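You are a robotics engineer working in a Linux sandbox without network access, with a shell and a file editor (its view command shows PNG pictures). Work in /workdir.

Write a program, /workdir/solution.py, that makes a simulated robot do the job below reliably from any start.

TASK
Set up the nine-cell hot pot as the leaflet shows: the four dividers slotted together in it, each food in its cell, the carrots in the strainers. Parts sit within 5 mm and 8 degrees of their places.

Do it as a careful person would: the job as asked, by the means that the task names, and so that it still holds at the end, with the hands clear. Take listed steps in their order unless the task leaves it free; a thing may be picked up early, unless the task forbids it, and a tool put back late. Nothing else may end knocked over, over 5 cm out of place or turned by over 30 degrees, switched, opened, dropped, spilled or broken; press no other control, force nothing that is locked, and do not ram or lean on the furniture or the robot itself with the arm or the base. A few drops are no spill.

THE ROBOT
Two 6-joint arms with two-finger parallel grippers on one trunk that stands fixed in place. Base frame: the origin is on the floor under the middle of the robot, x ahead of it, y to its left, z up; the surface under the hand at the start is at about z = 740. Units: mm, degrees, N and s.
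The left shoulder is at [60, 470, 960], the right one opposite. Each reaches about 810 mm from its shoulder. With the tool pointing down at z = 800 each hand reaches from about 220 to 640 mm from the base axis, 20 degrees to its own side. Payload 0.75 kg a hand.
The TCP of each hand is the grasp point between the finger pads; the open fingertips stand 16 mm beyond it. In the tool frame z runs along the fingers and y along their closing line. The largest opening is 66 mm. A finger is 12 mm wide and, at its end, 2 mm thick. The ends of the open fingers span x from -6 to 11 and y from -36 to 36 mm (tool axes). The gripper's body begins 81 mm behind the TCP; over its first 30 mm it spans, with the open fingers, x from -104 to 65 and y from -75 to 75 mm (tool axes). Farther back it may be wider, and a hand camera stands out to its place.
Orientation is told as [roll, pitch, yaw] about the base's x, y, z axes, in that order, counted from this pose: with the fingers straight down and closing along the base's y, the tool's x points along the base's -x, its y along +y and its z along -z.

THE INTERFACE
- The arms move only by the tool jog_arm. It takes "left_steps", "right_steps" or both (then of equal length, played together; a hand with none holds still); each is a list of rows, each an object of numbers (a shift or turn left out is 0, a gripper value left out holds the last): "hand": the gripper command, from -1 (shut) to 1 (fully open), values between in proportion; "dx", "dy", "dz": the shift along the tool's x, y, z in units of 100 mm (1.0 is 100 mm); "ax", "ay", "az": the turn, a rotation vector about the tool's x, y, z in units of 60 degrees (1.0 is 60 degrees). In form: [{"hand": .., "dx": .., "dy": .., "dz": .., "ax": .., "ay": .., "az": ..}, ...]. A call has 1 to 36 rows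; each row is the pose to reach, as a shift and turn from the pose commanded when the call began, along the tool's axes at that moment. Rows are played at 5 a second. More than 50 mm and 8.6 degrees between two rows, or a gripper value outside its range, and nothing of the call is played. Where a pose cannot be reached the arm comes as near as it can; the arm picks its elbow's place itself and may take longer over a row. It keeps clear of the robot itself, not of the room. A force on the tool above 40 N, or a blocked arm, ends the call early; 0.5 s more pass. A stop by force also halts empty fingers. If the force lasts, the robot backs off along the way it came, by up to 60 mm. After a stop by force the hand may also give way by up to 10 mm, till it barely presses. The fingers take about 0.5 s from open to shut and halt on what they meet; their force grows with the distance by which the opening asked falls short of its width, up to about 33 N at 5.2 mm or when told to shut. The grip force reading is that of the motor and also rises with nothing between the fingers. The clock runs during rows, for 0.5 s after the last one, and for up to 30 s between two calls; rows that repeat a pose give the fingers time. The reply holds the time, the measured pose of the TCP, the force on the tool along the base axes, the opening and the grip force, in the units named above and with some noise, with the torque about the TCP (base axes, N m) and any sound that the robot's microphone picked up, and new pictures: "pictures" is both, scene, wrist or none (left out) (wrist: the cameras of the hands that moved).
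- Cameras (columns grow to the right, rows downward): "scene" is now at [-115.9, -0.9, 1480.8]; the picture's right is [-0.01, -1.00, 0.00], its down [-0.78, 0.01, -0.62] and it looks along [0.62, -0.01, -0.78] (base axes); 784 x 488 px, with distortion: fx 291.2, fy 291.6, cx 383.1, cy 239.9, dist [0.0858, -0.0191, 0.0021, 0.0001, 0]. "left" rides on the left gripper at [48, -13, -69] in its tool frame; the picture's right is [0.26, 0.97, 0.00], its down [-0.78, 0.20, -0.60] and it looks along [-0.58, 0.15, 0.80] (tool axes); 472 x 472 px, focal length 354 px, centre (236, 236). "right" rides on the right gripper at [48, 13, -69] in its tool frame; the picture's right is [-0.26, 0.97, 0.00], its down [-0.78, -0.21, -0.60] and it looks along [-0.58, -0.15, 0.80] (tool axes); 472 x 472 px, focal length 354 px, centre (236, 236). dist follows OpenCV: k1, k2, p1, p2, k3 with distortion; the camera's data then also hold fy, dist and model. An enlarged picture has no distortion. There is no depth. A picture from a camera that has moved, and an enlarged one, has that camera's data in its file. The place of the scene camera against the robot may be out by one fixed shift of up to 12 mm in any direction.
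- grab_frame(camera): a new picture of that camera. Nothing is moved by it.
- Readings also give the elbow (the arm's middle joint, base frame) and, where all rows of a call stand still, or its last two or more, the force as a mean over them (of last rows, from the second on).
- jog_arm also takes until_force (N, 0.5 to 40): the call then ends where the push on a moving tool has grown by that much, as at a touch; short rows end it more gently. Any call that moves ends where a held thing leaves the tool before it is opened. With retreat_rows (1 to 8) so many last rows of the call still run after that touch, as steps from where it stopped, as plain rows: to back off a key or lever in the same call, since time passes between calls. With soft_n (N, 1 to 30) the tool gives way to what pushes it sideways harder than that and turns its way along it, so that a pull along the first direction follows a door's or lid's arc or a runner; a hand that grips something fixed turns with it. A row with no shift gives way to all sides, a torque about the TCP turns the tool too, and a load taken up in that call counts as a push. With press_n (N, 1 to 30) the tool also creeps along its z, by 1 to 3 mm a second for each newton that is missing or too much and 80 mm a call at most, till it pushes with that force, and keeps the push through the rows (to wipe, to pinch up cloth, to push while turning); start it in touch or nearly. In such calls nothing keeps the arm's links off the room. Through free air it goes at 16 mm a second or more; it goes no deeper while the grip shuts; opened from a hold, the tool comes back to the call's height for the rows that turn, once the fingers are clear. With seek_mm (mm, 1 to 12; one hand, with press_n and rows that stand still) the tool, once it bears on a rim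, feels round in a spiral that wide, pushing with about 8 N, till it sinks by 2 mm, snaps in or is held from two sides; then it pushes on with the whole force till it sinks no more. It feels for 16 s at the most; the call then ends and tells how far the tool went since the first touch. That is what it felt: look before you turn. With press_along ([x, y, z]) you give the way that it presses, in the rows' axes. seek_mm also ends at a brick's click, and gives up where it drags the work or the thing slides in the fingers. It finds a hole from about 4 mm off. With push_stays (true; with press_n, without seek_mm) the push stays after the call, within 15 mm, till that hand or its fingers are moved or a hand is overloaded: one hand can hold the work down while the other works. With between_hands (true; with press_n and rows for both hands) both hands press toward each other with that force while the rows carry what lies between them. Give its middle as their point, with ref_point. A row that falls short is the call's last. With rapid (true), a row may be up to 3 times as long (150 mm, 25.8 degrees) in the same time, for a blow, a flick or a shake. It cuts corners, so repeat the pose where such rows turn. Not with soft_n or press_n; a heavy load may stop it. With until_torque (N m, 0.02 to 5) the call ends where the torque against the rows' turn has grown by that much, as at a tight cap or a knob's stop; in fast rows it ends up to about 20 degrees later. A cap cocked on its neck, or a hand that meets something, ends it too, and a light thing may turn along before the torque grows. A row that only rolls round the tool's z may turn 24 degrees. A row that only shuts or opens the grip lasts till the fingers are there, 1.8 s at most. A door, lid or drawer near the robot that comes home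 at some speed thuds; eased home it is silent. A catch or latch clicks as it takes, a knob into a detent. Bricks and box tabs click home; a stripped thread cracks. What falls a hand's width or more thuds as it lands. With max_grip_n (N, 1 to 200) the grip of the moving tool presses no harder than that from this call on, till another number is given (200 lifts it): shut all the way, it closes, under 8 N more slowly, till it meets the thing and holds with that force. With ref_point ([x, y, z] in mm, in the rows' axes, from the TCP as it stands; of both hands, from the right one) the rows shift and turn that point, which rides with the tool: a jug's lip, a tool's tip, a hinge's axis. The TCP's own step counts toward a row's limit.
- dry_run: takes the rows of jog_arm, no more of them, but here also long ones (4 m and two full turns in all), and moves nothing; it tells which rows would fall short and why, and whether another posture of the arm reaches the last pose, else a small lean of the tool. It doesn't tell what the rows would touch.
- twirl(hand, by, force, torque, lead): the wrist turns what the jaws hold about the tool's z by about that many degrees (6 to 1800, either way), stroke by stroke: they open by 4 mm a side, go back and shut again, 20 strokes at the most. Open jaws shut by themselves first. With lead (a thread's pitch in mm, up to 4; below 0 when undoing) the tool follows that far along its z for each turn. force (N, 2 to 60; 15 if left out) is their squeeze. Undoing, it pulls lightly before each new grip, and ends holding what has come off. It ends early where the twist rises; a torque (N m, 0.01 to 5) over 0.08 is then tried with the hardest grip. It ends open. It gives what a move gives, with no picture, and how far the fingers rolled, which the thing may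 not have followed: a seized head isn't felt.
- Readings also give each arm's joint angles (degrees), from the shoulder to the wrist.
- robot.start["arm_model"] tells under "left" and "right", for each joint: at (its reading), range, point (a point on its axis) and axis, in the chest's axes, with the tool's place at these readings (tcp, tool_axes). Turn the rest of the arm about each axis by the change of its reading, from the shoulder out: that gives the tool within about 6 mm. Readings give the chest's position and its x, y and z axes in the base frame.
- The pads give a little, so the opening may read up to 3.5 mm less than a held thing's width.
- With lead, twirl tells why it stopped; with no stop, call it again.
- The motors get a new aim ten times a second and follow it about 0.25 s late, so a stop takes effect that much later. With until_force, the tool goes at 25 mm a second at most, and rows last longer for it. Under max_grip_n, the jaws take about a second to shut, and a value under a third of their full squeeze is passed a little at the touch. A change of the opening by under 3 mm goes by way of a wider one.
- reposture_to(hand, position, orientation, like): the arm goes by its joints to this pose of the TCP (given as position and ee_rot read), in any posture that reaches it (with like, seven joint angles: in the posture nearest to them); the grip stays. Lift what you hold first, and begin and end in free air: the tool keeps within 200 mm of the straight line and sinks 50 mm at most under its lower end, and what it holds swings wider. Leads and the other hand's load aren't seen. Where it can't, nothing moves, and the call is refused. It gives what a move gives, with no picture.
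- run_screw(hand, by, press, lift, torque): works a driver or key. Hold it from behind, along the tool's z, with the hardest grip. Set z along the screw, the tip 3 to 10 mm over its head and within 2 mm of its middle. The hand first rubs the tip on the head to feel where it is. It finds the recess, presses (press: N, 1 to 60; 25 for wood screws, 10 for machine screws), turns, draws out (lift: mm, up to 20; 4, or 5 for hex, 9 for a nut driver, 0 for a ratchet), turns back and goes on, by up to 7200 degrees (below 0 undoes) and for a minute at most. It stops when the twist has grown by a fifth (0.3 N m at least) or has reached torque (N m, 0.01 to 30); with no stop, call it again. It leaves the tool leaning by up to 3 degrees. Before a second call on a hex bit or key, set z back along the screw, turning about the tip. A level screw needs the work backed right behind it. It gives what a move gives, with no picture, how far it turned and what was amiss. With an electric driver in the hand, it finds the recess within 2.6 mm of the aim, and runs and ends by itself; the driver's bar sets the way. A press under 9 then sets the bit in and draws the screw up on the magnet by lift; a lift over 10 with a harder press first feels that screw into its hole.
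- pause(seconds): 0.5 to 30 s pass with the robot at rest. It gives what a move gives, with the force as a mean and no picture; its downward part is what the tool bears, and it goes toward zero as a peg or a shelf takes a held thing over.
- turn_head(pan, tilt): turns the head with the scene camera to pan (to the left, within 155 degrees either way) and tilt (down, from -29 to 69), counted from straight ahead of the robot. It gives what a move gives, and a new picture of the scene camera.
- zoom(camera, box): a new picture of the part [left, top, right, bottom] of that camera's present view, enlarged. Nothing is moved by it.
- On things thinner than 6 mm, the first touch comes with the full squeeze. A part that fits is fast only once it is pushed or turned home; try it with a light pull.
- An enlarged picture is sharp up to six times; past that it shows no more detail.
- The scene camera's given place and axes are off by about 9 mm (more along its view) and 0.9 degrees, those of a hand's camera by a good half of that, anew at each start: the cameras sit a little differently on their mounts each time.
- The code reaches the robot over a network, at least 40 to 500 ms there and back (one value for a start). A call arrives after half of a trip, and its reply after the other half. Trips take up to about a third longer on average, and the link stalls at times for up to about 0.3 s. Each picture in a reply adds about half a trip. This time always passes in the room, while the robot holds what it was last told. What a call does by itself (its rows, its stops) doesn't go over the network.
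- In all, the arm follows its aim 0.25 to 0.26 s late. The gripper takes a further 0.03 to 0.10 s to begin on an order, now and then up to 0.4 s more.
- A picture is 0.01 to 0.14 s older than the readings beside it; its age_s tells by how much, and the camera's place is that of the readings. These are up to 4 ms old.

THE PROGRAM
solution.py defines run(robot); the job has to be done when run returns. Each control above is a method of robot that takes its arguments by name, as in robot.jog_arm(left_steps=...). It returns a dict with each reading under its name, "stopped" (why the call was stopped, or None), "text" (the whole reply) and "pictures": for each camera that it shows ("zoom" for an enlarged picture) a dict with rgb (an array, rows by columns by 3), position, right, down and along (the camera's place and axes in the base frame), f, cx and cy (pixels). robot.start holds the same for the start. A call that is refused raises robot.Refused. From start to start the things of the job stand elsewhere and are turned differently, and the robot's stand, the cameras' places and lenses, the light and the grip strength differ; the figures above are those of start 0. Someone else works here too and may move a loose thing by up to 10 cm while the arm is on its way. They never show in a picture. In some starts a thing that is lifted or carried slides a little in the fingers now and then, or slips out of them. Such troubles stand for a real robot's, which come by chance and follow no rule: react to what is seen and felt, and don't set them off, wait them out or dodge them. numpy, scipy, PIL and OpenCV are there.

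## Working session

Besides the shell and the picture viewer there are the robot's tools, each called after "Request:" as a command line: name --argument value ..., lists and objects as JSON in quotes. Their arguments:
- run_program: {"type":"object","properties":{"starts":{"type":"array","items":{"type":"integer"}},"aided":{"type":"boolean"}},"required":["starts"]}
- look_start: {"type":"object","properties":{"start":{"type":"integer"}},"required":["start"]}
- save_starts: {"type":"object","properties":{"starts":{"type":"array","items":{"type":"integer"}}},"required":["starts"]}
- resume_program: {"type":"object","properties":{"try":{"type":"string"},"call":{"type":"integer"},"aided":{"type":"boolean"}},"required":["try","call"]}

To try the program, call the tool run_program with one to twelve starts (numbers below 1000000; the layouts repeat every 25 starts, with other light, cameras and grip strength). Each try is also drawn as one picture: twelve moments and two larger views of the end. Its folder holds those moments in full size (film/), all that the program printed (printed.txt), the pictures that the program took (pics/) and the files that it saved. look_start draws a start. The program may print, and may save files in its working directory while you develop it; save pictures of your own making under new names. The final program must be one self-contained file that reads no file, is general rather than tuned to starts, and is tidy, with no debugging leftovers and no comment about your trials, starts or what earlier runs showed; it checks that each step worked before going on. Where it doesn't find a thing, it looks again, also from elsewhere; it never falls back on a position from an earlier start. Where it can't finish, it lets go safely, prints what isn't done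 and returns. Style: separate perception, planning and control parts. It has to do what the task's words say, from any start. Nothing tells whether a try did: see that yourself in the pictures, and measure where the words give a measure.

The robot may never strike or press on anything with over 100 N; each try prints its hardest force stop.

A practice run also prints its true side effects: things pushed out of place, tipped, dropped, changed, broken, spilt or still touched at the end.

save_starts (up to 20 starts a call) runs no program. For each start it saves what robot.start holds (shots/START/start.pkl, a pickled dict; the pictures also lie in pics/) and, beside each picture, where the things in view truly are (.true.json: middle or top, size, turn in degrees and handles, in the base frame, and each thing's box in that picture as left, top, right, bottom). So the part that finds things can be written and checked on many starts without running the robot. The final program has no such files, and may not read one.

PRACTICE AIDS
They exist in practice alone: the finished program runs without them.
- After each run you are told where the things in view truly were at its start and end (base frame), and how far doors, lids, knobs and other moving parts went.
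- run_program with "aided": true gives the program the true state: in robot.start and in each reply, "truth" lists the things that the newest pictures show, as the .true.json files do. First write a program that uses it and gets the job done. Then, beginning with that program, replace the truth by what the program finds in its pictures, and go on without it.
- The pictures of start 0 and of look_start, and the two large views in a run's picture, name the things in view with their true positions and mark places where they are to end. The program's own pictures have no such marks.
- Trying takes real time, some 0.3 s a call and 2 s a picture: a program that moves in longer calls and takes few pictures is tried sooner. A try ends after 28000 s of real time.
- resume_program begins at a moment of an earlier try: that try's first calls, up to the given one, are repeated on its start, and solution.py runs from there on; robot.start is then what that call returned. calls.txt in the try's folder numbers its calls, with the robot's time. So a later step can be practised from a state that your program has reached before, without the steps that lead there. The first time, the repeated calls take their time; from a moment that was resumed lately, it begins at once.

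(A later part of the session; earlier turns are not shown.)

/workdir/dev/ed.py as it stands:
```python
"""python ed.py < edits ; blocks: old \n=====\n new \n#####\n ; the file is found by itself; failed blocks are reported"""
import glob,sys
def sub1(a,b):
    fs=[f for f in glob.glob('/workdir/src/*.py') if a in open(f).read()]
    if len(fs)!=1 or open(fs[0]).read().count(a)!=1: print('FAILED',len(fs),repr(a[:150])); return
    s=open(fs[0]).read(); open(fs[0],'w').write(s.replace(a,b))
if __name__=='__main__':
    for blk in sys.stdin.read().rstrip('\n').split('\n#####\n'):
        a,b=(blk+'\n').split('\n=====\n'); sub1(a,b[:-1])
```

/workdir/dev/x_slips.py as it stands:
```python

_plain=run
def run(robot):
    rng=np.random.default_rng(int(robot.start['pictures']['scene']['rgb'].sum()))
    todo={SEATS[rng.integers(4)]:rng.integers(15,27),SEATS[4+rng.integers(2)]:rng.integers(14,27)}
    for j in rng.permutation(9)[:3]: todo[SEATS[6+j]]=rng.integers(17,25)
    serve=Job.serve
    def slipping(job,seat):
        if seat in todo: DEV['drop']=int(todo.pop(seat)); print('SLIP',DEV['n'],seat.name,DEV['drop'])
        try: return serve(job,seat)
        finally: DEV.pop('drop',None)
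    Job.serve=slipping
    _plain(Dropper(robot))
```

```bash
cd /workdir/dev; python ed.py <<'E'
    points = points[points[:, 2] + rise < max(frame[2, 3] + prism.top + 5 for frame, prisms in blocks for prism in prisms)]
=====
    highest = max((frame[2, 3] + prism.top for frame, prisms in blocks for prism in prisms), default=0)
    points = points[points[:, 2] + rise < highest + 5]
E
cd ..; python build.py dev/x_drop.py dev/x_slips.py; cat src/i_sight.py src/h_world.py
```

```text
2727 lines


# ======================================================================================
# Perception: looking
# ======================================================================================


class Sight:
    """Takes pictures and keeps the world and the arms' calibration up to date. It moves no arm."""

    def __init__(self, link, arms, world):
        self.link, self.arms, self.world = link, arms, world
        self.scene_camera = link.readings["pictures"]["scene"]
        self.scene_error = None
        self.recent = []
        self.pans = itertools.cycle((0, 8, -8))

    def aim_head(self):
        """Turns the head to the table, a little differently each time."""
        self.scene_camera = self.link.call("turn_head", pan=next(self.pans), tilt=50)["pictures"]["scene"]

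    @staticmethod
    def hide_arms(view, arms, own=None):
        for arm in arms:
            tool = arm.pose
            if arm is own:
                for side in (-1, 1):
                    tip, knuckle, root = (finger_corners(side, arm.opening, back) for back in (0, 55, 80))
                    base = np.r_[knuckle + 12 * Z, root]
                    view.block(carry(tool, np.r_[tip, knuckle]), 4)
                    view.block(carry(tool, np.r_[base, base + 40 * side * Y]), 4)
                continue
            cube = np.array(list(itertools.product((-38, 38), repeat=3)))
            joints = arm.chain.frames(arm.chain.joints(tool))[1][1:4]
            links = [np.r_[a + cube, b + cube] for a, b in zip(joints, joints[1:])]
            for piece in list(carry(tool, hand_pieces(arm.opening)).reshape(-1, 8, 3)) + links:
                if view.depth(piece).min() > 10:
                    view.block(piece, 3 * view.focal / view.depth(piece).mean())

    def scene_view(self, points):
        """An enlarged picture of the scene camera that shows the points."""
        camera = self.scene_camera
        local = (points - camera["position"]) @ np.array([camera["right"], camera["down"], camera["along"]]).T
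        lens = np.array([[camera["f"], 0, camera["cx"]], [0, camera.get("fy", camera["f"]), camera["cy"]], [0, 0, 1]])
        distortion = np.array(camera.get("dist", np.zeros(5)), float)
        pixels = cv2.projectPoints(local, np.zeros(3), np.zeros(3), lens, distortion)[0][:, 0]
        size = np.array(camera["rgb"].shape[1::-1])
        half = size * np.clip(((np.ptp(pixels, axis=0) + 24) / size).max(), 1 / 6, 1) / 2
        middle = np.clip((pixels.min(axis=0) + pixels.max(axis=0)) / 2, half, size - half)
        box = np.round(np.r_[middle - half, middle + half]).astype(int).tolist()
        view = View(self.link.call("zoom", camera="scene", box=box)["pictures"]["zoom"])
        if self.scene_error is not None:
            view.pose = view.told @ self.scene_error
            view.block(np.r_[TRUNK_EDGE * (1, 2, 1), TRUNK_EDGE * (0, 2, 1)], 2)
        self.hide_arms(view, self.arms)
        return view

    def view_of(self, points):
        """Like scene_view, but a close picture taken since the last move serves again."""
        self.recent = [(time, view) for time, view in self.recent if time == self.link.moves]
        for _, view in self.recent:
            pixels = view.project(points)
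            if np.all((pixels > 4) & (pixels < view.size - 4)):
                return view
        self.recent.append((self.link.moves, self.scene_view(points)))
        return self.recent[-1][1]

    def picture(self, arm):
        return View(self.link.call("grab_frame", camera=arm.side)["pictures"][arm.side])

    def find_camera(self, arm):
        """Measures where a hand's camera sits; tells whether the fingers showed clearly."""
        arm.mount, fit = find_mount(self.picture(arm), arm.reading, arm.opening)
        note("mount", arm.side, fit)
        return fit.good(0.7, 20)

    def hand_view(self, arm, facing_other=False):
        view = self.picture(arm)
        view.pose, view.reading = arm.pose @ arm.mount, arm.reading
        self.hide_arms(view, [arm] if facing_other else self.arms, own=arm)
        return view

    def register(self, arm, view, without=()):
        """Lets an arm's calibration learn from its hand's picture; tells whether things were where they should be."""
        tool, spread = arm.calibration.true_pose(view.reading), arm.calibration.spread(view.reading)
        view.pose = tool @ arm.mount
        effort = 4 if np.linalg.norm(spread[3:]) > 1.5 * DEG else 1
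        fit = fit_shape([view], shape_of(self.world.standing(without), tool), tool, spread, effort=effort)
        note("bearings", arm.side, fit, twist_between(fit.pose, tool))
        trusted = bool((fit.good(0.48, 8, 0.28) or fit.good(0.4, 45, 0.28)) and np.linalg.norm(fit.state) < 6)
        if trusted:
            arm.calibration.learn(view.reading, tool @ inverse(fit.pose) @ tool, fit.information)
            view.pose = arm.calibration.true_pose(view.reading) @ arm.mount
        return trusted

    def calibrate(self, arm, views):
        """Starts an arm's calibration. A first fit may slip along repeating edges, so the views lead in turn until all agree."""
        for first in range(len(views)):
            if all(self.register(arm, view) for view in views[first:] + views[:first]):
                return True
            arm.calibration = Calibration(arm.chain)
        return False

    def bearings(self, arm, without=()):
        """A hand's picture, and whether the things around were where they should be and told its pose."""
        view = self.hand_view(arm)
        unhidden = view.blocked.copy()
        for thing in self.world.parts:
            if thing.holder:
                for body in thing.shape.bodies or [thing.corners(np.eye(4))]:
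                    view.block(carry(thing.holder.held_pose, body), 10)
        trusted = self.register(arm, view, without)
        view.blocked = unhidden
        return view, trusted

    def fit_thing(self, thing, views, guess, spread, effort=1):
        return fit_shape(views, thing.shape, guess, spread, self.world.boxes([thing]), effort)

    def fit_standing(self, thing, view, guess, reach, degrees, effort=1):
        """Fits a part that may have slid and turned on its floor; None if it isn't there."""
        lean = 1.2 * (thing.kind in DIVIDERS)
        degrees *= {"corn": 0, "carrot": 0, "mushroom": 2}.get(thing.kind, 0.25 if lean else 1)
        foot = flat_pose(*guess[:2, 3], thing.corners(guess)[:, 2].min(), yaw_of(guess))
        spread = spread_about(foot, guess, spread_of((reach, reach, lean), (lean / 3, lean / 3, degrees)))
        fit = self.fit_thing(thing, [view], guess, spread, effort)
        share = coloured_share(view, thing.kind, fit.pose, self.world.boxes([thing])) if thing.shape.bodies else 1
        note("standing", thing.kind, fit, share, twist_between(guess, fit.pose))
        return fit if fit.good(0.42, 4) and share > 0.25 or fit.good(0.6, 12) else None

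    def confirm(self, thing, view, reach=2.0):
        """Updates a part that is still about where it was; tells whether it is."""
        fit = self.fit_standing(thing, view, thing.pose, reach, 1.5 * reach)
        if fit:
            thing.pose = fit.pose
        return fit is not None

    def confirm_held(self, arm, views):
        """Updates how a part sits in the fingers; tells whether it is there."""
        thing, guess = arm.held, arm.held_pose
        spreads = [(arm.pose, spread_of((3, 1.2, 3), (0.8, 3, 0.8))), (arm.pose, spread_of((6, 1.2, 7), (1, 12, 1)))]
        if thing.kind in DIVIDERS:
            spreads.append((arm.pose, spread_of((6, 1.2, 7), (1, 4, 1))))
        if thing.kind == "strainer":
            spreads.append((guess @ pose(STRAINER_GRIP), spread_of(2, (1.5, 1.5, 20))))
        fits = [self.fit_thing(thing, views, guess, spread_about(pivot, guess, spread), 3) for pivot, spread in spreads]
        fit = max(fits, key=lambda other: other.score + (other is fits[0]))
        note("held", thing.kind, fit, twist_between(np.eye(4), inverse(arm.pose) @ fit.pose @ inverse(arm.grip)))
        if fit.good(0.4, 4):
            arm.grip = inverse(arm.pose) @ fit.pose
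        return fit.good(0.4, 4)

    def confirm_offered(self, giver, taker):
        """Updates where a part in one hand is as the other hand sees it; tells whether it is there."""
        spread = spread_about(giver.pose, giver.held_pose, spread_of(6, (2, 8, 2)))
        fit = self.fit_thing(giver.held, [self.hand_view(taker, facing_other=True)], giver.held_pose, spread, 6)
        note("offered", giver.held.kind, fit, twist_between(giver.pose, giver.holding_at(fit.pose)))
        if fit.good(0.42, 5):
            giver.grip = inverse(giver.pose) @ fit.pose
        return fit.good(0.42, 5)

    def confirm_vessel(self, vessel, least=0.0):
        """The same for the pot, tray or rack, together with what is in it. A shift under least is ignored."""
        group = self.world.with_contents(vessel)
        view = self.view_of(np.concatenate([thing.corners() for thing in group]))
        shown = [vessel] if vessel is self.world.pot else group
        fit = fit_shape([view], shape_of(shown, vessel.pose), vessel.pose,
                        spread_of((3, 3, 0), (0, 0, 1)), self.world.boxes(shown), effort=2)
        note("vessel", vessel.kind, fit, twist_between(vessel.pose, fit.pose))
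        there = fit.good(0.45, 12, 0.28)
        if there and np.abs(vessel.corners(fit.pose) - vessel.corners()).max() > least:
            self.world.move(vessel, fit.pose)
        return there

    def wide_view(self):
        return self.scene_view(np.array(list(itertools.product((230, WORK_AREA[1, 0]), WORK_AREA[:, 1], (740, 800)))))

    def search_vessel(self, wide, shape, lines, level, yaws, without):
        spread = spread_of((7, 5, 0), (0, 0, 1.5))
        fits = []
        for x, y, yaw in TopView(wide, TABLE + level).outlines(lines, yaws, 5):
            guess = flat_pose(x, y, TABLE, yaw)
            unlevelled = spread_about(wide.pose, guess, SCENE_CAMERA_SPREAD)
            fits.append(fit_shape([wide], shape, guess, unlevelled if self.scene_error is None else spread,
                                  self.world.boxes(without), effort=2))
        note("search", *fits)
        return max(fits, key=lambda fit: fit.score)

    def search_pot(self, wide):
        pot = self.world.pot
        group = self.world.with_contents(pot)
        fit = self.search_vessel(wide, pot.shape, sides_of(117, 117), POT_RIM, np.arange(-45, 45, 2) * DEG, group)
        if not fit.good(0.45, 25):
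            return False
        if pot.pose is not None:
            self.world.move(pot, fit.pose)
        elif not self.level_scene(fit.pose):
            return False
        wide.pose = wide.told @ self.scene_error
        return self.confirm_vessel(pot)

    def level_scene(self, guess):
        """Measures where the scene camera truly is, and with that the pot; tells whether that worked."""
        pot, view = self.world.pot, self.scene_view(TRUNK_EDGE)
        trunk = fit_shape([view], edge_shape(TRUNK_EDGE), np.eye(4), spread_of((14, 0, 0), (0, 0, 1)), effort=4)
        note("trunk", trunk, trunk.pose)
        if trunk.good(0.45, 10):
            seen = self.fit_thing(pot, [self.scene_view(pot.corners(guess))], guess, spread_of(4, 1), effort=3).pose
            self.scene_error = levelling(view.told, seen, carry(trunk.pose, TRUNK_EDGE))
            pot.pose = view.told @ self.scene_error @ inverse(view.told) @ seen
        return pot.pose is not None

    def search_tray(self, wide):
        tray = self.world.tray
        fit = self.search_vessel(wide, tray.shape, sides_of(TRAY_HALF, TRAY_HALF), TRAY_RIM,
                                 np.arange(-45, 45, 2) * DEG, self.world.with_contents(tray))
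        if fit.good(0.45, 15):
            if tray.pose is not None:
                self.world.move(tray, fit.pose)
            tray.pose = fit.pose
        return fit.good(0.45, 15) and self.confirm_vessel(tray)

    def search_rack(self, wide):
        rack = self.world.rack
        group = self.world.with_contents(rack)
        slots = rack_slots(np.eye(4)) if rack.pose is None else [inverse(rack.pose) @ part.pose for part in group[1:]]
        if not slots:
            return False
        shape = Shape.joined([(rack.shape, np.eye(4))] + [(SHAPES["upper divider"], slot) for slot in slots])
        lines = np.array([[(end * DIVIDER_LENGTH / 2, slot[1, 3]) for end in (-1, 1)] for slot in slots])
        fit = self.search_vessel(wide, shape, lines, RACK_FLOOR + DIVIDER_HEIGHT, np.arange(-60, 60, 2) * DEG, group)
        if fit.good(0.4, 20):
            if rack.pose is not None:
                self.world.move(rack, fit.pose)
            rack.pose = fit.pose
        return fit.good(0.4, 20)

    def search_places(self, thing, places, view_of):
        for place in places:
            if not self.world.is_taken(place, thing.kind):
                fit = self.fit_standing(thing, view_of(thing.corners(place)), place, 2, 2, 2)
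                if fit and (thing.kind in DIVIDERS or fit.good(0.55)):
                    return fit.pose
        return None

    def sort_dividers(self, views):
        """Settles which of the dividers in the rack have their slots up."""
        dividers = [part for part in self.world.with_contents(self.world.rack) if part.kind in DIVIDERS]

        def slots_down(part):
            lower, upper = (fit_shape(views, SHAPES[kind], part.pose, spread_of(1, 0.4), self.world.boxes([part]), 2)
                            for kind in DIVIDERS)
            note("kind", part.pose, lower, upper, upper.score - lower.score)
            return upper.score - lower.score

        for part, place in zip(dividers, [part.pose for part in sorted(dividers, key=slots_down)]):
            part.pose = place

    def search_coloured(self, thing, wide, view_of):
        strainer = thing.kind == "strainer"
        middle = STRAINER_GRIP if strainer else Z * FOOD_SIZES[thing.kind][1] * 0.6
        top = TopView(wide, TABLE + TRAY_FLOOR + middle[2])
        tray_yaw = 0 if self.world.tray.pose is None else yaw_of(self.world.tray.pose)
        yaws = np.arange(0, 360, 20) if strainer else (0,) if thing.kind in ROUND_FOODS else (0, 30, -30)
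        for spot in top.blobs(colour_mask(wide, thing.kind), 12 if strainer else 22, 6):
            guesses = [flat_pose(*spot, tray_yaw + yaw * DEG) @ pose(-middle) for yaw in yaws]
            guesses = [at_height(guess, self.world.floor(guess[:3, 3], thing.kind)) for guess in guesses]
            if any(part.kind in FOOD_SIZES and not strainer and np.linalg.norm(part.position[:2] - spot[:2]) < 25
                   or part.kind == thing.kind and np.linalg.norm(carry(part.pose, middle) - spot) < 20
                   for part in self.world.standing()) or spot[0] > LEAFLET_FRONT and not strainer:
                continue
            view = view_of(np.concatenate([thing.corners(guess) for guess in guesses]))
            fits = [fit for guess in guesses if (fit := self.fit_standing(thing, view, guess, 4, 8, 2))]
            if fits := [fit for fit in fits if fit.good(0.55)]:
                return max(fits, key=lambda fit: fit.score).pose
        return None

    def free_places(self, thing, seats):
        """The places that are made for a part and are not taken."""
        places = [seat.place(self.world) for seat in seats if seat.kind == thing.kind]
        if thing.kind in DIVIDERS and self.world.rack.pose is not None:
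            places = rack_slots(self.world.rack.pose) + places
        return [place for place in places if not self.world.is_taken(place, thing.kind)]

    def search_standing(self, seats, wide, view_of=None):
        """Looks for the lost parts that have not fallen: all over a wide view, and at the places made for them."""
        view_of = view_of or (lambda points: wide)
        for part in self.world.lost():
            if not part.has_fallen and part.kind not in DIVIDERS:
                part.pose = self.search_coloured(part, wide, view_of)
            if not part.has_fallen and part.pose is None:
                part.pose = self.search_places(part, self.free_places(part, seats), view_of)

    def is_plausible(self, thing, fit, views):
        """Whether a fit is good, over the table, on no other part, and of the part's colour."""
        body = carry(fit.pose, part_points(thing.kind))
        middle = thing.corners(fit.pose).mean(axis=0)
        return (fit.good(0.48, 10, 0.3) and body[:, 2].min() > TABLE - 6
                and all(np.linalg.norm(middle - part.middle) > 15 for part in self.world.standing() if part in self.world.parts)
                and (thing.kind in DIVIDERS or max(coloured_share(view, thing.kind, fit.pose, self.world.boxes()) for view in views) > 0.4))

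    def search_fallen(self, thing, seats, spot, views):
        """Looks for a lost part in any posture near a spot."""
        clues = [Clues(view, thing.kind, self.world.standing(), spot) for view in views]
        spread = spread_of((6, 3, 3), (6, 1.5, 1.5)) if thing.kind in DIVIDERS else spread_of(3, 8)
        spread = spread_about(pose(thing.corners(np.eye(4)).mean(axis=0)), np.eye(4), spread)
        guesses = fallen_guesses(thing.kind, clues, spot, 12) + self.free_places(thing, seats)
        fits = [self.fit_thing(thing, views, guess, spread) for guess in guesses]
        rotations = Rotation.create_group("O").as_matrix() @ turn((0.4, 0.2, 0)) if thing.kind in FOOD_SIZES else [turn(X * np.pi)]
        guesses = turned_over(thing.kind, max(fits, key=lambda fit: fit.score).pose, rotations)
        fits += [self.fit_thing(thing, views, guess, 1.7 * spread) for guess in guesses]
        fits.sort(key=lambda fit: -fit.score)
        note("fallen", thing.kind, *fits[:4], fits[0].pose)
        if fit := next((fit for fit in fits if self.is_plausible(thing, fit, views)), None):
            self.world.find(thing, fit.pose)
            note("found", thing.kind, fit, thing.middle, tilt_of(thing.pose) / DEG)

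    def search_closely(self, seats, spot, arm, views):
        """Looks for all lost parts near a spot, in a hand's views of it and with the scene camera."""
        for view in views:
            self.register(arm, view)
        scene = self.scene_view(carry(flat_pose(*spot[:2], TABLE), rectangle(SEARCH_REACH, SEARCH_REACH, 0)))
        for fallen in (True, False):
            for view in views * (not fallen):
                self.search_standing(seats, view)
            for part in self.world.lost():
                if part.has_fallen == fallen:
                    self.search_fallen(part, seats, spot, [scene] + views)

    def survey(self, seats):
        """Finds everything that is in no hand: where it was or else anywhere. Returns the vessels that do not show."""
        world = self.world
        wide = functools.cache(self.wide_view)
        missing = []
        for vessel, search in ((world.pot, self.search_pot), (world.tray, self.search_tray), (world.rack, self.search_rack)):
            if not (vessel.pose is not None and self.confirm_vessel(vessel)) and not search(wide()):
                missing.append(vessel)
        if world.pot in missing:
            return missing
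        free = [part for part in world.standing() if part in world.parts]
        for part in [part for part in free if not self.confirm(part, self.view_of(part.corners()))]:
            part.lose()
        if world.lost():
            self.search_standing(seats, wide(), self.view_of)
        return missing


# ======================================================================================
# Perception: what is known of the table
# ======================================================================================

TIPPED = 12 * DEG


def turned_over(kind, place, rotations):
    """The poses of a part that is turned about its middle by each of the rotations."""
    middle = pose(Thing(kind).corners(np.eye(4)).mean(axis=0))
    return [place @ middle @ pose(rotation=rotation) @ inverse(middle) for rotation in rotations]


def either_way_up(kind, place):
    """A pose, and those with another side up in which the part looks the same."""
    if kind == "tofu":
        return turned_over(kind, place, [turn(X * k * np.pi / 2) for k in range(4)] + [swing(Z, X), swing(Z, -X)])
    return turned_over(kind, place, [np.eye(3), turn(X * np.pi)]) if kind in ("soup", "carrot", "corn") else [place]


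class Thing:
    """A part with its pose (None while it is lost), the arm that holds it, and how often in a row a hand has missed it."""

    def __init__(self, kind):
        self.kind, self.pose, self.holder, self.last_seen = kind, None, None, None
        self.misses, self.has_fallen = 0, False

    @property
    def shape(self):
        return SHAPES[self.kind]

    @property
    def position(self):
        return self.pose[:3, 3]

    @property
    def middle(self):
        return self.corners().mean(axis=0)

    @property
    def is_tipped(self):
        return tilt_of(self.pose) > TIPPED

    def lose(self, fallen=False):
        self.last_seen, self.has_fallen = self.middle, fallen or self.is_tipped
        self.pose, self.misses = None, 0

    def covers(self, point, half):
        return self.pose is not None and np.all(np.abs(carry(inverse(self.pose), point)[:2]) < half)

    def corners(self, place=None):
        """Corners of the box around it, at its own pose or at another."""
        points = np.concatenate([self.shape.ends.reshape(-1, 3)] + self.shape.bodies)
        box = list(itertools.product(*zip(points.min(axis=0), points.max(axis=0))))
        return carry(self.pose if place is None else place, box)


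class World:
    def __init__(self, kinds):
        self.pot, self.tray, self.rack = Thing("pot"), Thing("tray"), Thing("rack")
        self.parts = [Thing(kind) for kind in kinds]

    def standing(self, without=()):
        """The things that have been found and are in no hand."""
        return [thing for thing in [self.pot, self.tray, self.rack] + self.parts
                if thing.pose is not None and thing.holder is None and thing not in without]

    def lost(self):
        return [part for part in self.parts if part.pose is None]

    def with_contents(self, thing):
        """The thing, and what stands in it."""
        half = {"pot": POT_WALL, "tray": TRAY_HALF, "rack": RACK_HALF}.get(thing.kind, 0)
        return [thing] + [part for part in self.standing() if part in self.parts and thing.covers(part.middle, half)]

    def is_taken(self, place, kind):
        """Whether a part stands there already that leaves no room for one of this kind."""
        rivals = FOOD_SIZES if kind in FOOD_SIZES else DIVIDERS if kind in DIVIDERS else (kind,)
        return any(np.linalg.norm(part.position[:2] - place[:2, 3]) < 20 for part in self.standing() if part.kind in rivals)

    def move(self, thing, place):
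        step = place @ inverse(thing.pose)
        for moved in self.with_contents(thing):
            moved.pose = step @ moved.pose

    def boxes(self, without=()):
        return [box for thing in self.standing(without) for box in thing.shape.boxes_at(thing.pose)]

    def floor(self, point, kind):
        """The height on which a part of this kind stands at that point."""
        for thing in self.standing():
            if thing.kind == "strainer" and kind in FOOD_SIZES and thing.covers(point, 15):
                return thing.position[2] + CUP_FLOOR
        for thing, half, height in ((self.pot, POT_WALL, POT_FLOOR), (self.tray, TRAY_HALF, TRAY_FLOOR),
                                    (self.rack, RACK_HALF, RACK_FLOOR)):
            if thing.covers(point, half):
                return TABLE + height
        return TABLE

    def stands(self, thing):
        """Whether a part is upright on its floor, rather than tipped or on top of something."""
        return not thing.is_tipped and thing.corners()[:, 2].min() < self.floor(thing.position, thing.kind) + 7

    def find(self, thing, place):
        """Takes note of a part that was seen in a pose; one that stands is put flat on its floor."""
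        thing.pose = min(either_way_up(thing.kind, place), key=tilt_of)
        if thing.kind not in DIVIDERS and self.stands(thing):
            thing.pose = flat_pose(*thing.position[:2], self.floor(thing.position, thing.kind), yaw_of(thing.pose))


def shape_of(things, frame):
    """The things as one shape in the given frame."""
    return Shape.joined([(thing.shape, inverse(frame) @ thing.pose) for thing in things])


def rack_slots(rack):
    return [rack @ pose((0, (1.5 - k) * RACK_PITCH, RACK_FLOOR + DIVIDER_HEIGHT / 2)) for k in range(4)]
```

Request:
run_program --starts '[0,1,2]' --aided true

```text
start 0: the program ran to its end; ended at 1512 s after 637 calls; force stops 0; side effects: none; picture: runs/033_start0/film.png
truly, at the start (base frame, mm): square pot middle [532.0, 32.0, 772.0], turned -91.0 degrees; slotted divider middle [577.0, 346.0, 777.0], turned -13.0 degrees; slotted divider middle [560.0, 278.0, 777.0], turned -13.0 degrees; slotted divider middle [569.0, 312.0, 777.0], turned -13.0 degrees; slotted divider middle [552.0, 244.0, 777.0], turned -13.0 degrees; strainer middle [691.0, -206.0, 790.0], turned -84.0 degrees; strainer middle [687.0, -310.0, 790.0], turned -66.0 degrees; corn round middle [428.0, -176.0, 756.0], turned -101.0 degrees; corn round middle [492.0, -322.0, 756.0], turned -91.0 degrees; tofu cube middle [499.0, -180.0, 761.0], turned -95.0 degrees; tofu cube middle [567.0, -254.0, 761.0], turned -87.0 degrees; shiitake mushroom middle [425.0, -247.0, 756.0], turned -99.0 degrees; shiitake mushroom middle [563.0, -325.0, 756.0], turned -85.0 degrees; carrot round middle [421.0, -318.0, 756.0], turned -97.0 degrees; carrot round middle [570.0, -183.0, 756.0], turned -89.0 degrees; soup base block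 middle [496.0, -251.0, 757.0], turned -93.0 degrees
truly, at the end (base frame, mm): square pot middle [526.0, 33.0, 772.0], turned -91.0 degrees; slotted divider middle [488.0, 33.0, 771.0], turned -91.0 degrees; slotted divider middle [564.0, 32.0, 771.0], turned -91.0 degrees; slotted divider middle [526.0, -4.0, 771.0], turned -1.0 degrees; slotted divider middle [528.0, 70.0, 771.0], turned -1.0 degrees; strainer middle [524.0, -46.0, 794.0], turned -91.0 degrees; strainer middle [527.0, 109.0, 794.0], turned 90.0 degrees; corn round middle [604.0, 107.0, 756.0], turned -99.0 degrees; corn round middle [449.0, -44.0, 756.0], turned -113.0 degrees; tofu cube middle [451.0, 35.0, 761.0], turned -91.0 degrees; tofu cube middle [602.0, 30.0, 761.0], turned -91.0 degrees; shiitake mushroom middle [453.0, 111.0, 756.0], turned -91.0 degrees; shiitake mushroom middle [601.0, -45.0, 756.0], turned 149.0 degrees; carrot round middle [529.0, 108.0, 760.0], turned -80.0 degrees; carrot round middle [525.0, -43.0, 760.0], turned 74.0 degrees; soup base block middle [526.0, 33.0, 757.0], turned -91.0 degrees
SLIP 63 the lower divider at cell (+0.5, +0) 20
Looking again, as the move was stopped: dev slip 10.
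Looking again, as the lower divider is not where it was.
Looking again, as the lower divider is not in the fingers.
Looking again, as the upper divider is not where it was.
SLIP 260 the strainer at cell (+0, -1) 15
Looking again, as the move was stopped: dev slip 5.
Looking again, as the strainer cannot be set down as it is held.
Looking again, as the strainer cannot be set down as it is held.
Looking again, as the strainer cannot be set down as it is held.
SLIP 444 the corn at cell (-1, -1) 20
Looking again, as the move was stopped: dev slip 10.
SLIP 494 the carrot at cell (+0, +1) 17
Looking again, as the move was stopped: dev slip 7.
SLIP 580 the mushroom at cell (+1, -1) 21
Looking again, as the move was stopped: dev slip 11.
The hot pot is set up.

start 1: the program ran to its end; ended at 1552 s after 588 calls; force stops 0; side effects: none; picture: runs/033_start1/film.png
truly, at the start (base frame, mm): square pot middle [573.0, 27.0, 772.0], turned -85.0 degrees; slotted divider middle [518.0, 352.0, 777.0], turned 28.0 degrees; slotted divider middle [551.0, 290.0, 777.0], turned 28.0 degrees; slotted divider middle [535.0, 321.0, 777.0], turned 28.0 degrees; slotted divider middle [568.0, 260.0, 777.0], turned 28.0 degrees; strainer middle [671.0, -199.0, 790.0], turned -94.0 degrees; strainer middle [674.0, -336.0, 790.0], turned -63.0 degrees; corn round middle [421.0, -187.0, 756.0], turned -101.0 degrees; corn round middle [486.0, -332.0, 756.0], turned -91.0 degrees; tofu cube middle [492.0, -190.0, 761.0], turned -95.0 degrees; tofu cube middle [560.0, -264.0, 761.0], turned -87.0 degrees; shiitake mushroom middle [418.0, -258.0, 756.0], turned -99.0 degrees; shiitake mushroom middle [557.0, -335.0, 756.0], turned -85.0 degrees; carrot round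 middle [415.0, -329.0, 756.0], turned -97.0 degrees; carrot round middle [563.0, -194.0, 756.0], turned -89.0 degrees; soup base block middle [489.0, -261.0, 757.0], turned -93.0 degrees
truly, at the end (base frame, mm): square pot middle [567.0, 27.0, 772.0], turned -85.0 degrees; slotted divider middle [604.0, 31.0, 771.0], turned 95.0 degrees; slotted divider middle [529.0, 25.0, 771.0], turned -85.0 degrees; slotted divider middle [570.0, -10.0, 771.0], turned 5.0 degrees; slotted divider middle [563.0, 67.0, 771.0], turned 4.0 degrees; strainer middle [574.0, -51.0, 794.0], turned -86.0 degrees; strainer middle [561.0, 107.0, 794.0], turned 95.0 degrees; corn round middle [658.0, -47.0, 756.0], turned -95.0 degrees; corn round middle [637.0, 109.0, 756.0], turned -83.0 degrees; tofu cube middle [492.0, 22.0, 761.0], turned -85.0 degrees; tofu cube middle [644.0, 36.0, 761.0], turned -85.0 degrees; shiitake mushroom middle [485.0, 96.0, 756.0], turned 155.0 degrees; shiitake mushroom middle [557.0, -335.0, 756.0], turned -85.0 degrees; carrot round middle [572.0, -50.0, 760.0], turned -94.0 degrees; carrot round middle [561.0, 102.0, 760.0], turned -22.0 degrees; soup base block middle [567.0, 27.0, 757.0], turned -85.0 degrees
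Looking again, as the lower divider does not go down.
SLIP 144 the upper divider at cell (+0, +0.5) 20
Looking again, as the move was stopped: dev slip 11.
Looking again, as the upper divider is not held out as planned.
Looking again, as the upper divider is not held out as planned.
Looking again, as the upper divider is not held out as planned.
Looking again, as the upper divider is not held out as planned.
Looking again, as the move was stopped: stopped in row 3 (left hand): the held thing left the tool; the commanded pose is now the measured one.
SLIP 294 the strainer at cell (+0, +1) 19
Looking again, as the strainer is not where it was.
Looking again, as the strainer cannot be set down as it is held.
Looking again, as the strainer does not show in the fingers.
Looking again, as the strainer cannot be set down as it is held.
Looking again, as the strainer does not stand where it was left.
SLIP 430 the corn at cell (+1, +1) 19
Looking again, as the move was stopped: dev slip 9.
SLIP 479 the carrot at cell (+0, +1) 18
Looking again, as the move was stopped: dev slip 9.
Looking again, as the move was stopped: stopped in row 9 (right hand): the held thing left the tool; the commanded pose is now the measured one.
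Not done: the corn at cell (-1, -1); the mushroom at cell (+1, -1).

start 2: the program ran to its end; ended at 1470 s after 564 calls; force stops 0; side effects: none; picture: runs/033_start2/film.png
truly, at the start (base frame, mm): square pot middle [534.0, 21.0, 772.0], turned -90.0 degrees; slotted divider middle [517.0, 349.0, 777.0], turned -26.0 degrees; slotted divider middle [487.0, 285.0, 777.0], turned -26.0 degrees; slotted divider middle [502.0, 317.0, 777.0], turned -26.0 degrees; slotted divider middle [472.0, 254.0, 777.0], turned -26.0 degrees; strainer middle [701.0, -202.0, 790.0], turned -103.0 degrees; strainer middle [703.0, -319.0, 790.0], turned -96.0 degrees; corn round middle [460.0, -179.0, 756.0], turned -98.0 degrees; corn round middle [530.0, -321.0, 756.0], turned -88.0 degrees; tofu cube middle [531.0, -179.0, 761.0], turned -92.0 degrees; tofu cube middle [602.0, -250.0, 761.0], turned -84.0 degrees; shiitake mushroom middle [460.0, -250.0, 756.0], turned -96.0 degrees; shiitake mushroom middle [601.0, -321.0, 756.0], turned -82.0 degrees; carrot round middle [459.0, -321.0, 756.0], turned -94.0 degrees; carrot round middle [602.0, -179.0, 756.0], turned -86.0 degrees; soup base block middle [531.0, -250.0, 757.0], turned -90.0 degrees
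truly, at the end (base frame, mm): square pot middle [327.0, 1.0, 772.0], turned -91.0 degrees; slotted divider middle [289.0, 2.0, 771.0], turned -91.0 degrees; slotted divider middle [366.0, 1.0, 771.0], turned -91.0 degrees; slotted divider middle [329.0, 38.0, 771.0], turned -1.0 degrees; slotted divider middle [326.0, -35.0, 771.0], turned -1.0 degrees; strainer middle [327.0, -77.0, 794.0], turned -91.0 degrees; strainer middle [328.0, 78.0, 794.0], turned 89.0 degrees; corn round middle [379.0, -139.0, 752.0], turned -68.0 degrees; corn round middle [405.0, 76.0, 756.0], turned -89.0 degrees; tofu cube middle [469.0, -70.0, 757.0], turned -107.0 degrees; tofu cube middle [403.0, 2.0, 761.0], turned -90.0 degrees; shiitake mushroom middle [253.0, 79.0, 756.0], turned 26.0 degrees; shiitake mushroom middle [404.0, -74.0, 756.0], turned -91.0 degrees; carrot round middle [327.0, -75.0, 760.0], turned -95.0 degrees; carrot round middle [328.0, 77.0, 760.0], turned -86.0 degrees; soup base block middle [328.0, 2.0, 757.0], turned -90.0 degrees
SLIP 64 the lower divider at cell (+0.5, +0) 20
Looking again, as the move was stopped: dev slip 11.
Looking again, as the move was stopped: stopped in row 9 (left hand): the held thing left the tool; the commanded pose is now the measured one.
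Looking again, as the move was stopped: stopped in row 12 (left hand): the held thing left the tool; the commanded pose is now the measured one.
Looking again, as the move was stopped: stopped in row 36 (left hand): the held thing left the tool; the commanded pose is now the measured one.
SLIP 308 the strainer at cell (+0, -1) 22
Looking again, as the move was stopped: dev slip 13.
SLIP 367 the tofu at cell (+1, +0) 21
Looking again, as the move was stopped: dev slip 12.
Looking again, as the move was stopped: stopped in row 10 (right hand): the held thing left the tool; the commanded pose is now the measured one.
SLIP 436 the corn at cell (-1, -1) 23
Looking again, as the move was stopped: dev slip 13.
SLIP 499 the mushroom at cell (-1, +1) 24
Looking again, as the move was stopped: dev slip 15.
Not done: the tofu at cell (-1, +0); the corn at cell (-1, -1).
```

```bash
cd /workdir/dev; cat ev.py; for s in 0; do grep -nE "TROUBLE|move |found|handover|offered|no move|put " ../runs/033_start$s/notes.txt | cut -c1-210 | head -70; done
```

```text
"""ev.py RUN a b: calls a..b with text and truth changes"""
import pickle,sys,numpy as np
run=sys.argv[1]; a,b=map(int,sys.argv[2:4])
L=pickle.load(open(f'../runs/{run}/log.pkl','rb')); N={}
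for l in open(f'../runs/{run}/notes.txt'):
    if l[0]!=' ': N.setdefault(int(l.split()[0]),[]).append(' '.join(l.split()[2:]))
seen=[]
for i,(n,kw,r) in enumerate(L[:b+1]):
    if i>=a:
        print(i,n,{k:(len(v) if 'steps' in k else v) for k,v in kw.items()},'t',r.get('t'),[(r.get(s+'_gripper_width'),r.get(s+'_grasp_force'),r.get(s+'_wrist_force')) for s in('left','right') if s+'_steps' in kw],r['stopped'] or '',[l for l in r['text'].split('\n') if 'sound' in l or 'heard' in l or 'thud' in l] or '')
        for l in N.get(i,[])[:int(sys.argv[4]) if len(sys.argv)>4 else 4]: print('      #',l[:170])
    for t in r.get('truth') or []:
        if not any(t['name']==u['name'] and np.linalg.norm(np.subtract(t['centre'],u['centre']))<2.5 and abs(t['tilt']-u['tilt'])<3 for u in seen):
            seen.append(t)
            if i>=a: print('      TRUE',t['name'],t['centre'],t['yaw'],t['tilt'])
173:63 33/134 move the lower divider at cell (+0.5, +0) left 0.12 lower divider [577.2 352.1 776.8 0.2 0.0 -13.5] [2.8 -0.0 25.0 0.0 0.0 -0.0] 2 [369.7 -1.0 771.0 -0.0 0.0 -90.0]
182:70 33/149 TROUBLE the move was stopped: dev slip 10
261:118 74/261 found lower divider Fit(q0.83 s25 n3.7 w0.80) [573.1 348.5 767.2] 4.43
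262:118 74/262 move the lower divider at cell (+0.5, +0) left 0.12 lower divider [560.7 283.6 776.9 0.1 0.1 -13.6] [2.8 -0.0 25.0 0.0 0.0 -0.0] 2 [369.6 -0.9 771.0 -0.0 0.0 -90.0]
276:127 76/281 put lower divider drop 0.00
288:138 77/299 move the lower divider at cell (-0.5, +0) left 4.07 lower divider [573.1 348.5 767.2 4.4 0.0 -13.6] [2.8 -0.0 25.0 0.0 0.0 -0.0] 2 [293.6 -1.0 771.0 -0.0 0.0 -90.0]
293:141 77/303 TROUBLE the lower divider is not where it was
391:156 89/331 found lower divider Fit(q0.70 s106 n1.3 w0.53) [516.8 271.3 773.0] 33.17
392:156 90/332 move rescue lower divider left 11.98 lower divider [516.8 271.3 773.0 -33.2 -0.1 166.4] [-22.8 0.0 32.0 0.0 -0.1 180.0] 2 None
401:162 90/341 TROUBLE the lower divider is not in the fingers
442:169 99/359 move rescue lower divider left 23.78 lower divider [517.4 274.8 773.4 -32.1 -0.1 166.0] [92.2 0.0 25.0 0.0 -0.2 180.0] 2 None
457:178 101/378 put lower divider drop 0.00
465:186 102/389 move the upper divider at cell (+0, -0.5) left 0.71 upper divider [569.6 322.2 777.0 -0.0 0.2 -13.7] [2.2 0.0 25.2 0.0 -5.0 0.0] 2 [331.6 -39.0 771.0 -0.0 0.0 0.0]
480:197 103/409 put upper divider drop 0.00
489:205 104/421 move the upper divider at cell (+0, +0.5) left 0.34 upper divider [550.7 250.0 775.6 0.3 0.4 -13.5] [2.8 0.0 25.0 0.0 0.0 0.0] 2 [331.6 37.0 771.0 -0.0 0.0 0.0]
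494:208 105/428 TROUBLE the upper divider is not where it was
534:213 107/436 move the upper divider at cell (+0, +0.5) left 0.34 upper divider [549.0 250.9 774.9 0.2 0.5 -13.5] [2.8 0.0 25.0 0.0 0.0 0.0] 2 [331.6 37.0 771.0 -0.0 -0.0 0.0]
548:223 108/453 put upper divider drop 0.00
557:231 111/467 move the strainer at cell (+0, +1) right 12.98 strainer [686.6 -302.3 740.0 0.0 0.0 -66.4] [28.5 0.0 93.6 0.0 -25.0 90.0] 12 [515.0 -80.0 740.0 0.0 0.0 -6.4]
570:239 112/482 put strainer drop 0.00
577:245 113/490 move the strainer at cell (+0, +1) right 4.36 strainer [514.6 -79.1 740.0 0.0 0.0 -6.2] [29.1 0.0 93.6 0.0 -20.0 0.0] 14 [331.5 75.0 744.0 0.0 0.0 90.0]
590:253 114/502 put strainer drop 0.00
598:260 115/511 move the strainer at cell (+0, -1) right 8.85 strainer [691.1 -197.3 740.0 0.0 0.0 -84.5] [28.5 -0.6 93.6 0.0 -30.0 90.0] 12 [331.7 -77.0 744.0 -0.0 -0.0 -90.0]
606:266 115/519 TROUBLE the move was stopped: dev slip 5
652:280 124/545 found strainer Fit(q0.68 s109 n0.7 w0.60) [665.5 -94.0 757.5] 130.72
653:280 125/545 move rescue strainer right 11.24 strainer [664.8 -134.0 788.4 9.9 48.5 -78.5] [1.6 -1.6 11.8 0.0 -34.6 -45.0] 58.00 None
665:287 126/556 handover strainer 9.91 [31.8 0.0 92.7 0.0 5.0 0.0] [394.9 -71.7 923.1 -58.0 -18.9 -15.9]
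669:291 126/565 offered strainer Fit(q0.85 s34 n0.7 w0.64) [1.7 -0.1 3.0 0.8 1.0 -0.3]
671:293 127/567 offered strainer Fit(q0.81 s35 n0.1 w0.59) [-0.2 -0.0 -0.3 -0.2 -0.1 0.0]
680:300 128/582 put strainer drop 0.00
686:306 129/587 move the strainer at cell (+0, -1) left 3.86 strainer [395.5 200.4 740.0 0.0 0.0 -15.5] [29.1 0.0 93.6 0.0 -20.0 0.0] 14 [331.7 -77.0 744.0 -0.0 -0.0 -90.0]
699:314 130/600 TROUBLE the strainer cannot be set down as it is held
741:320 133/614 put strainer drop 0.00
747:326 134/621 move the strainer at cell (+0, -1) left 3.71 strainer [275.6 359.4 740.0 0.0 0.0 -30.3] [29.1 0.0 93.6 0.0 -20.0 0.0] 14 [331.6 -76.9 744.0 0.0 -0.0 -90.0]
765:337 136/636 TROUBLE the strainer cannot be set down as it is held
807:343 139/651 put strainer drop 0.00
813:349 140/657 move the strainer at cell (+0, -1) left 3.71 strainer [275.5 359.2 740.0 0.0 0.0 -30.2] [29.1 0.0 93.6 0.0 -20.0 0.0] 14 [331.6 -76.9 744.0 0.0 -0.0 -90.0]
826:357 141/668 TROUBLE the strainer cannot be set down as it is held
868:363 144/683 put strainer drop 0.00
876:371 145/693 move the strainer at cell (+0, -1) left 3.71 strainer [275.1 359.4 740.0 0.0 0.0 -29.8] [29.1 0.0 93.6 0.0 -20.0 0.0] 14 [331.6 -76.9 744.0 0.0 0.0 -90.0]
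901:387 147/715 put strainer drop 0.00
911:396 148/729 move the tofu at cell (+1, +0) right 9.13 tofu [567.1 -248.6 743.5 0.0 0.0 3.0] [2.8 0.0 32.0 0.0 0.0 0.0] 34 [407.6 -0.9 744.0 -0.0 0.0 0.0]
925:405 149/745 put tofu drop 4.15
933:412 151/754 move the tofu at cell (-1, +0) right 7.63 tofu [500.1 -173.9 743.5 0.0 0.0 -5.1] [2.8 0.0 32.0 0.0 0.0 0.0] 34 [255.6 -1.0 744.0 -0.0 0.0 0.0]
947:421 152/769 put tofu drop 2.61
955:428 153/780 move the corn at cell (+1, +1) right 34.86 corn [429.1 -170.3 743.5 0.0 0.0 -3.0] [-1.0 -1.0 23.7 0.0 -20.0 45.0] 43 [407.5 75.1 744.0 -0.0 0.0 0.0]
968:436 154/793 put corn drop 29.13
977:444 156/805 move the corn at cell (-1, -1) right 23.76 corn [492.7 -316.0 743.5 0.0 0.0 -3.0] [2.0 2.0 23.5 0.0 0.0 45.0] 43 [255.6 -77.0 744.0 -0.0 0.0 0.0]
985:450 156/815 TROUBLE the move was stopped: dev slip 10
1031:464 169/847 found corn Fit(q0.71 s50 n1.0 w0.63) [446.4 -270.0 765.3] 30.44
1032:464 169/848 move rescue corn right 3.27 corn [442.6 -264.8 754.5 15.9 -26.3 93.2] [4.6 -2.6 20.3 0.0 16.9 -30.0] 43 None
1046:472 171/863 put corn drop 29.05
1053:479 172/872 move the soup at cell (+0, +0) right 20.07 soup [496.2 -244.9 743.5 0.0 0.0 -3.4] [2.8 0.0 24.0 0.0 0.0 0.0] 40 [331.5 -1.0 744.0 0.0 0.0 0.1]
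1066:487 173/884 put soup drop 18.98
1074:494 175/894 move the carrot at cell (+0, +1) right 33.30 carrot [570.6 -177.7 743.5 0.0 0.0 -3.0] [-0.3 -0.3 23.8 0.0 -15.0 45.0] 39 [331.4 75.0 748.0 0.0 0.0 0.1]
1082:500 175/902 TROUBLE the move was stopped: dev slip 7
1128:514 189/933 found carrot Fit(q0.79 s53 n0.6 w0.65) [565.6 -163.8 755.4] 0.00
1129:514 191/935 move the carrot at cell (+0, +1) right 33.40 carrot [421.6 -312.3 743.5 0.0 0.0 -3.0] [-0.3 -0.3 23.8 0.0 -15.0 45.0] 39 [331.4 75.0 748.0 0.0 0.0 0.1]
1152:528 194/959 put carrot drop 32.16
1160:535 194/967 move the carrot at cell (+0, +1) left 0.72 carrot [333.9 78.3 748.0 -0.0 0.0 15.1] [-0.0 -5.5 39.3 0.0 10.0 -90.0] 0 [331.4 75.0 748.0 0.0 0.0 15.1]
1176:548 197/986 move the carrot at cell (+0, -1) right 34.76 carrot [565.6 -163.8 743.5 0.0 0.0 -148.7] [4.1 4.1 22.4 0.0 15.0 45.0] 39 [331.6 -77.0 748.0 0.0 0.0 0.1]
1195:560 199/1006 put carrot drop 36.00
1202:566 201/1015 move the mushroom at cell (-1, +1) right 34.33 mushroom [423.3 -238.7 743.5 0.0 0.0 -9.3] [2.0 2.0 21.0 0.0 0.0 45.0] 45 [255.4 75.0 744.0 0.0 0.0 0.1]
1215:574 202/1028 put mushroom drop 30.19
1222:580 204/1035 move the mushroom at cell (+1, -1) right 35.55 mushroom [563.7 -319.9 743.5 0.0 0.0 5.1] [2.0 2.0 21.0 0.0 0.0 45.0] 45 [407.6 -76.9 744.0 0.0 0.0 0.1]
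1230:586 204/1044 TROUBLE the move was stopped: dev slip 11
1276:600 217/1072 found mushroom Fit(q0.62 s49 n1.7 w0.51) [496.9 -211.2 756.0] 0.00
1277:600 218/1073 move the mushroom at cell (+1, -1) right 32.60 mushroom [496.9 -211.2 743.5 0.0 0.0 123.4] [2.0 -2.0 21.0 0.0 0.0 -45.0] 45 [407.6 -76.9 744.0 0.0 0.0 0.1]
1290:608 219/1092 put mushroom drop 30.74
```

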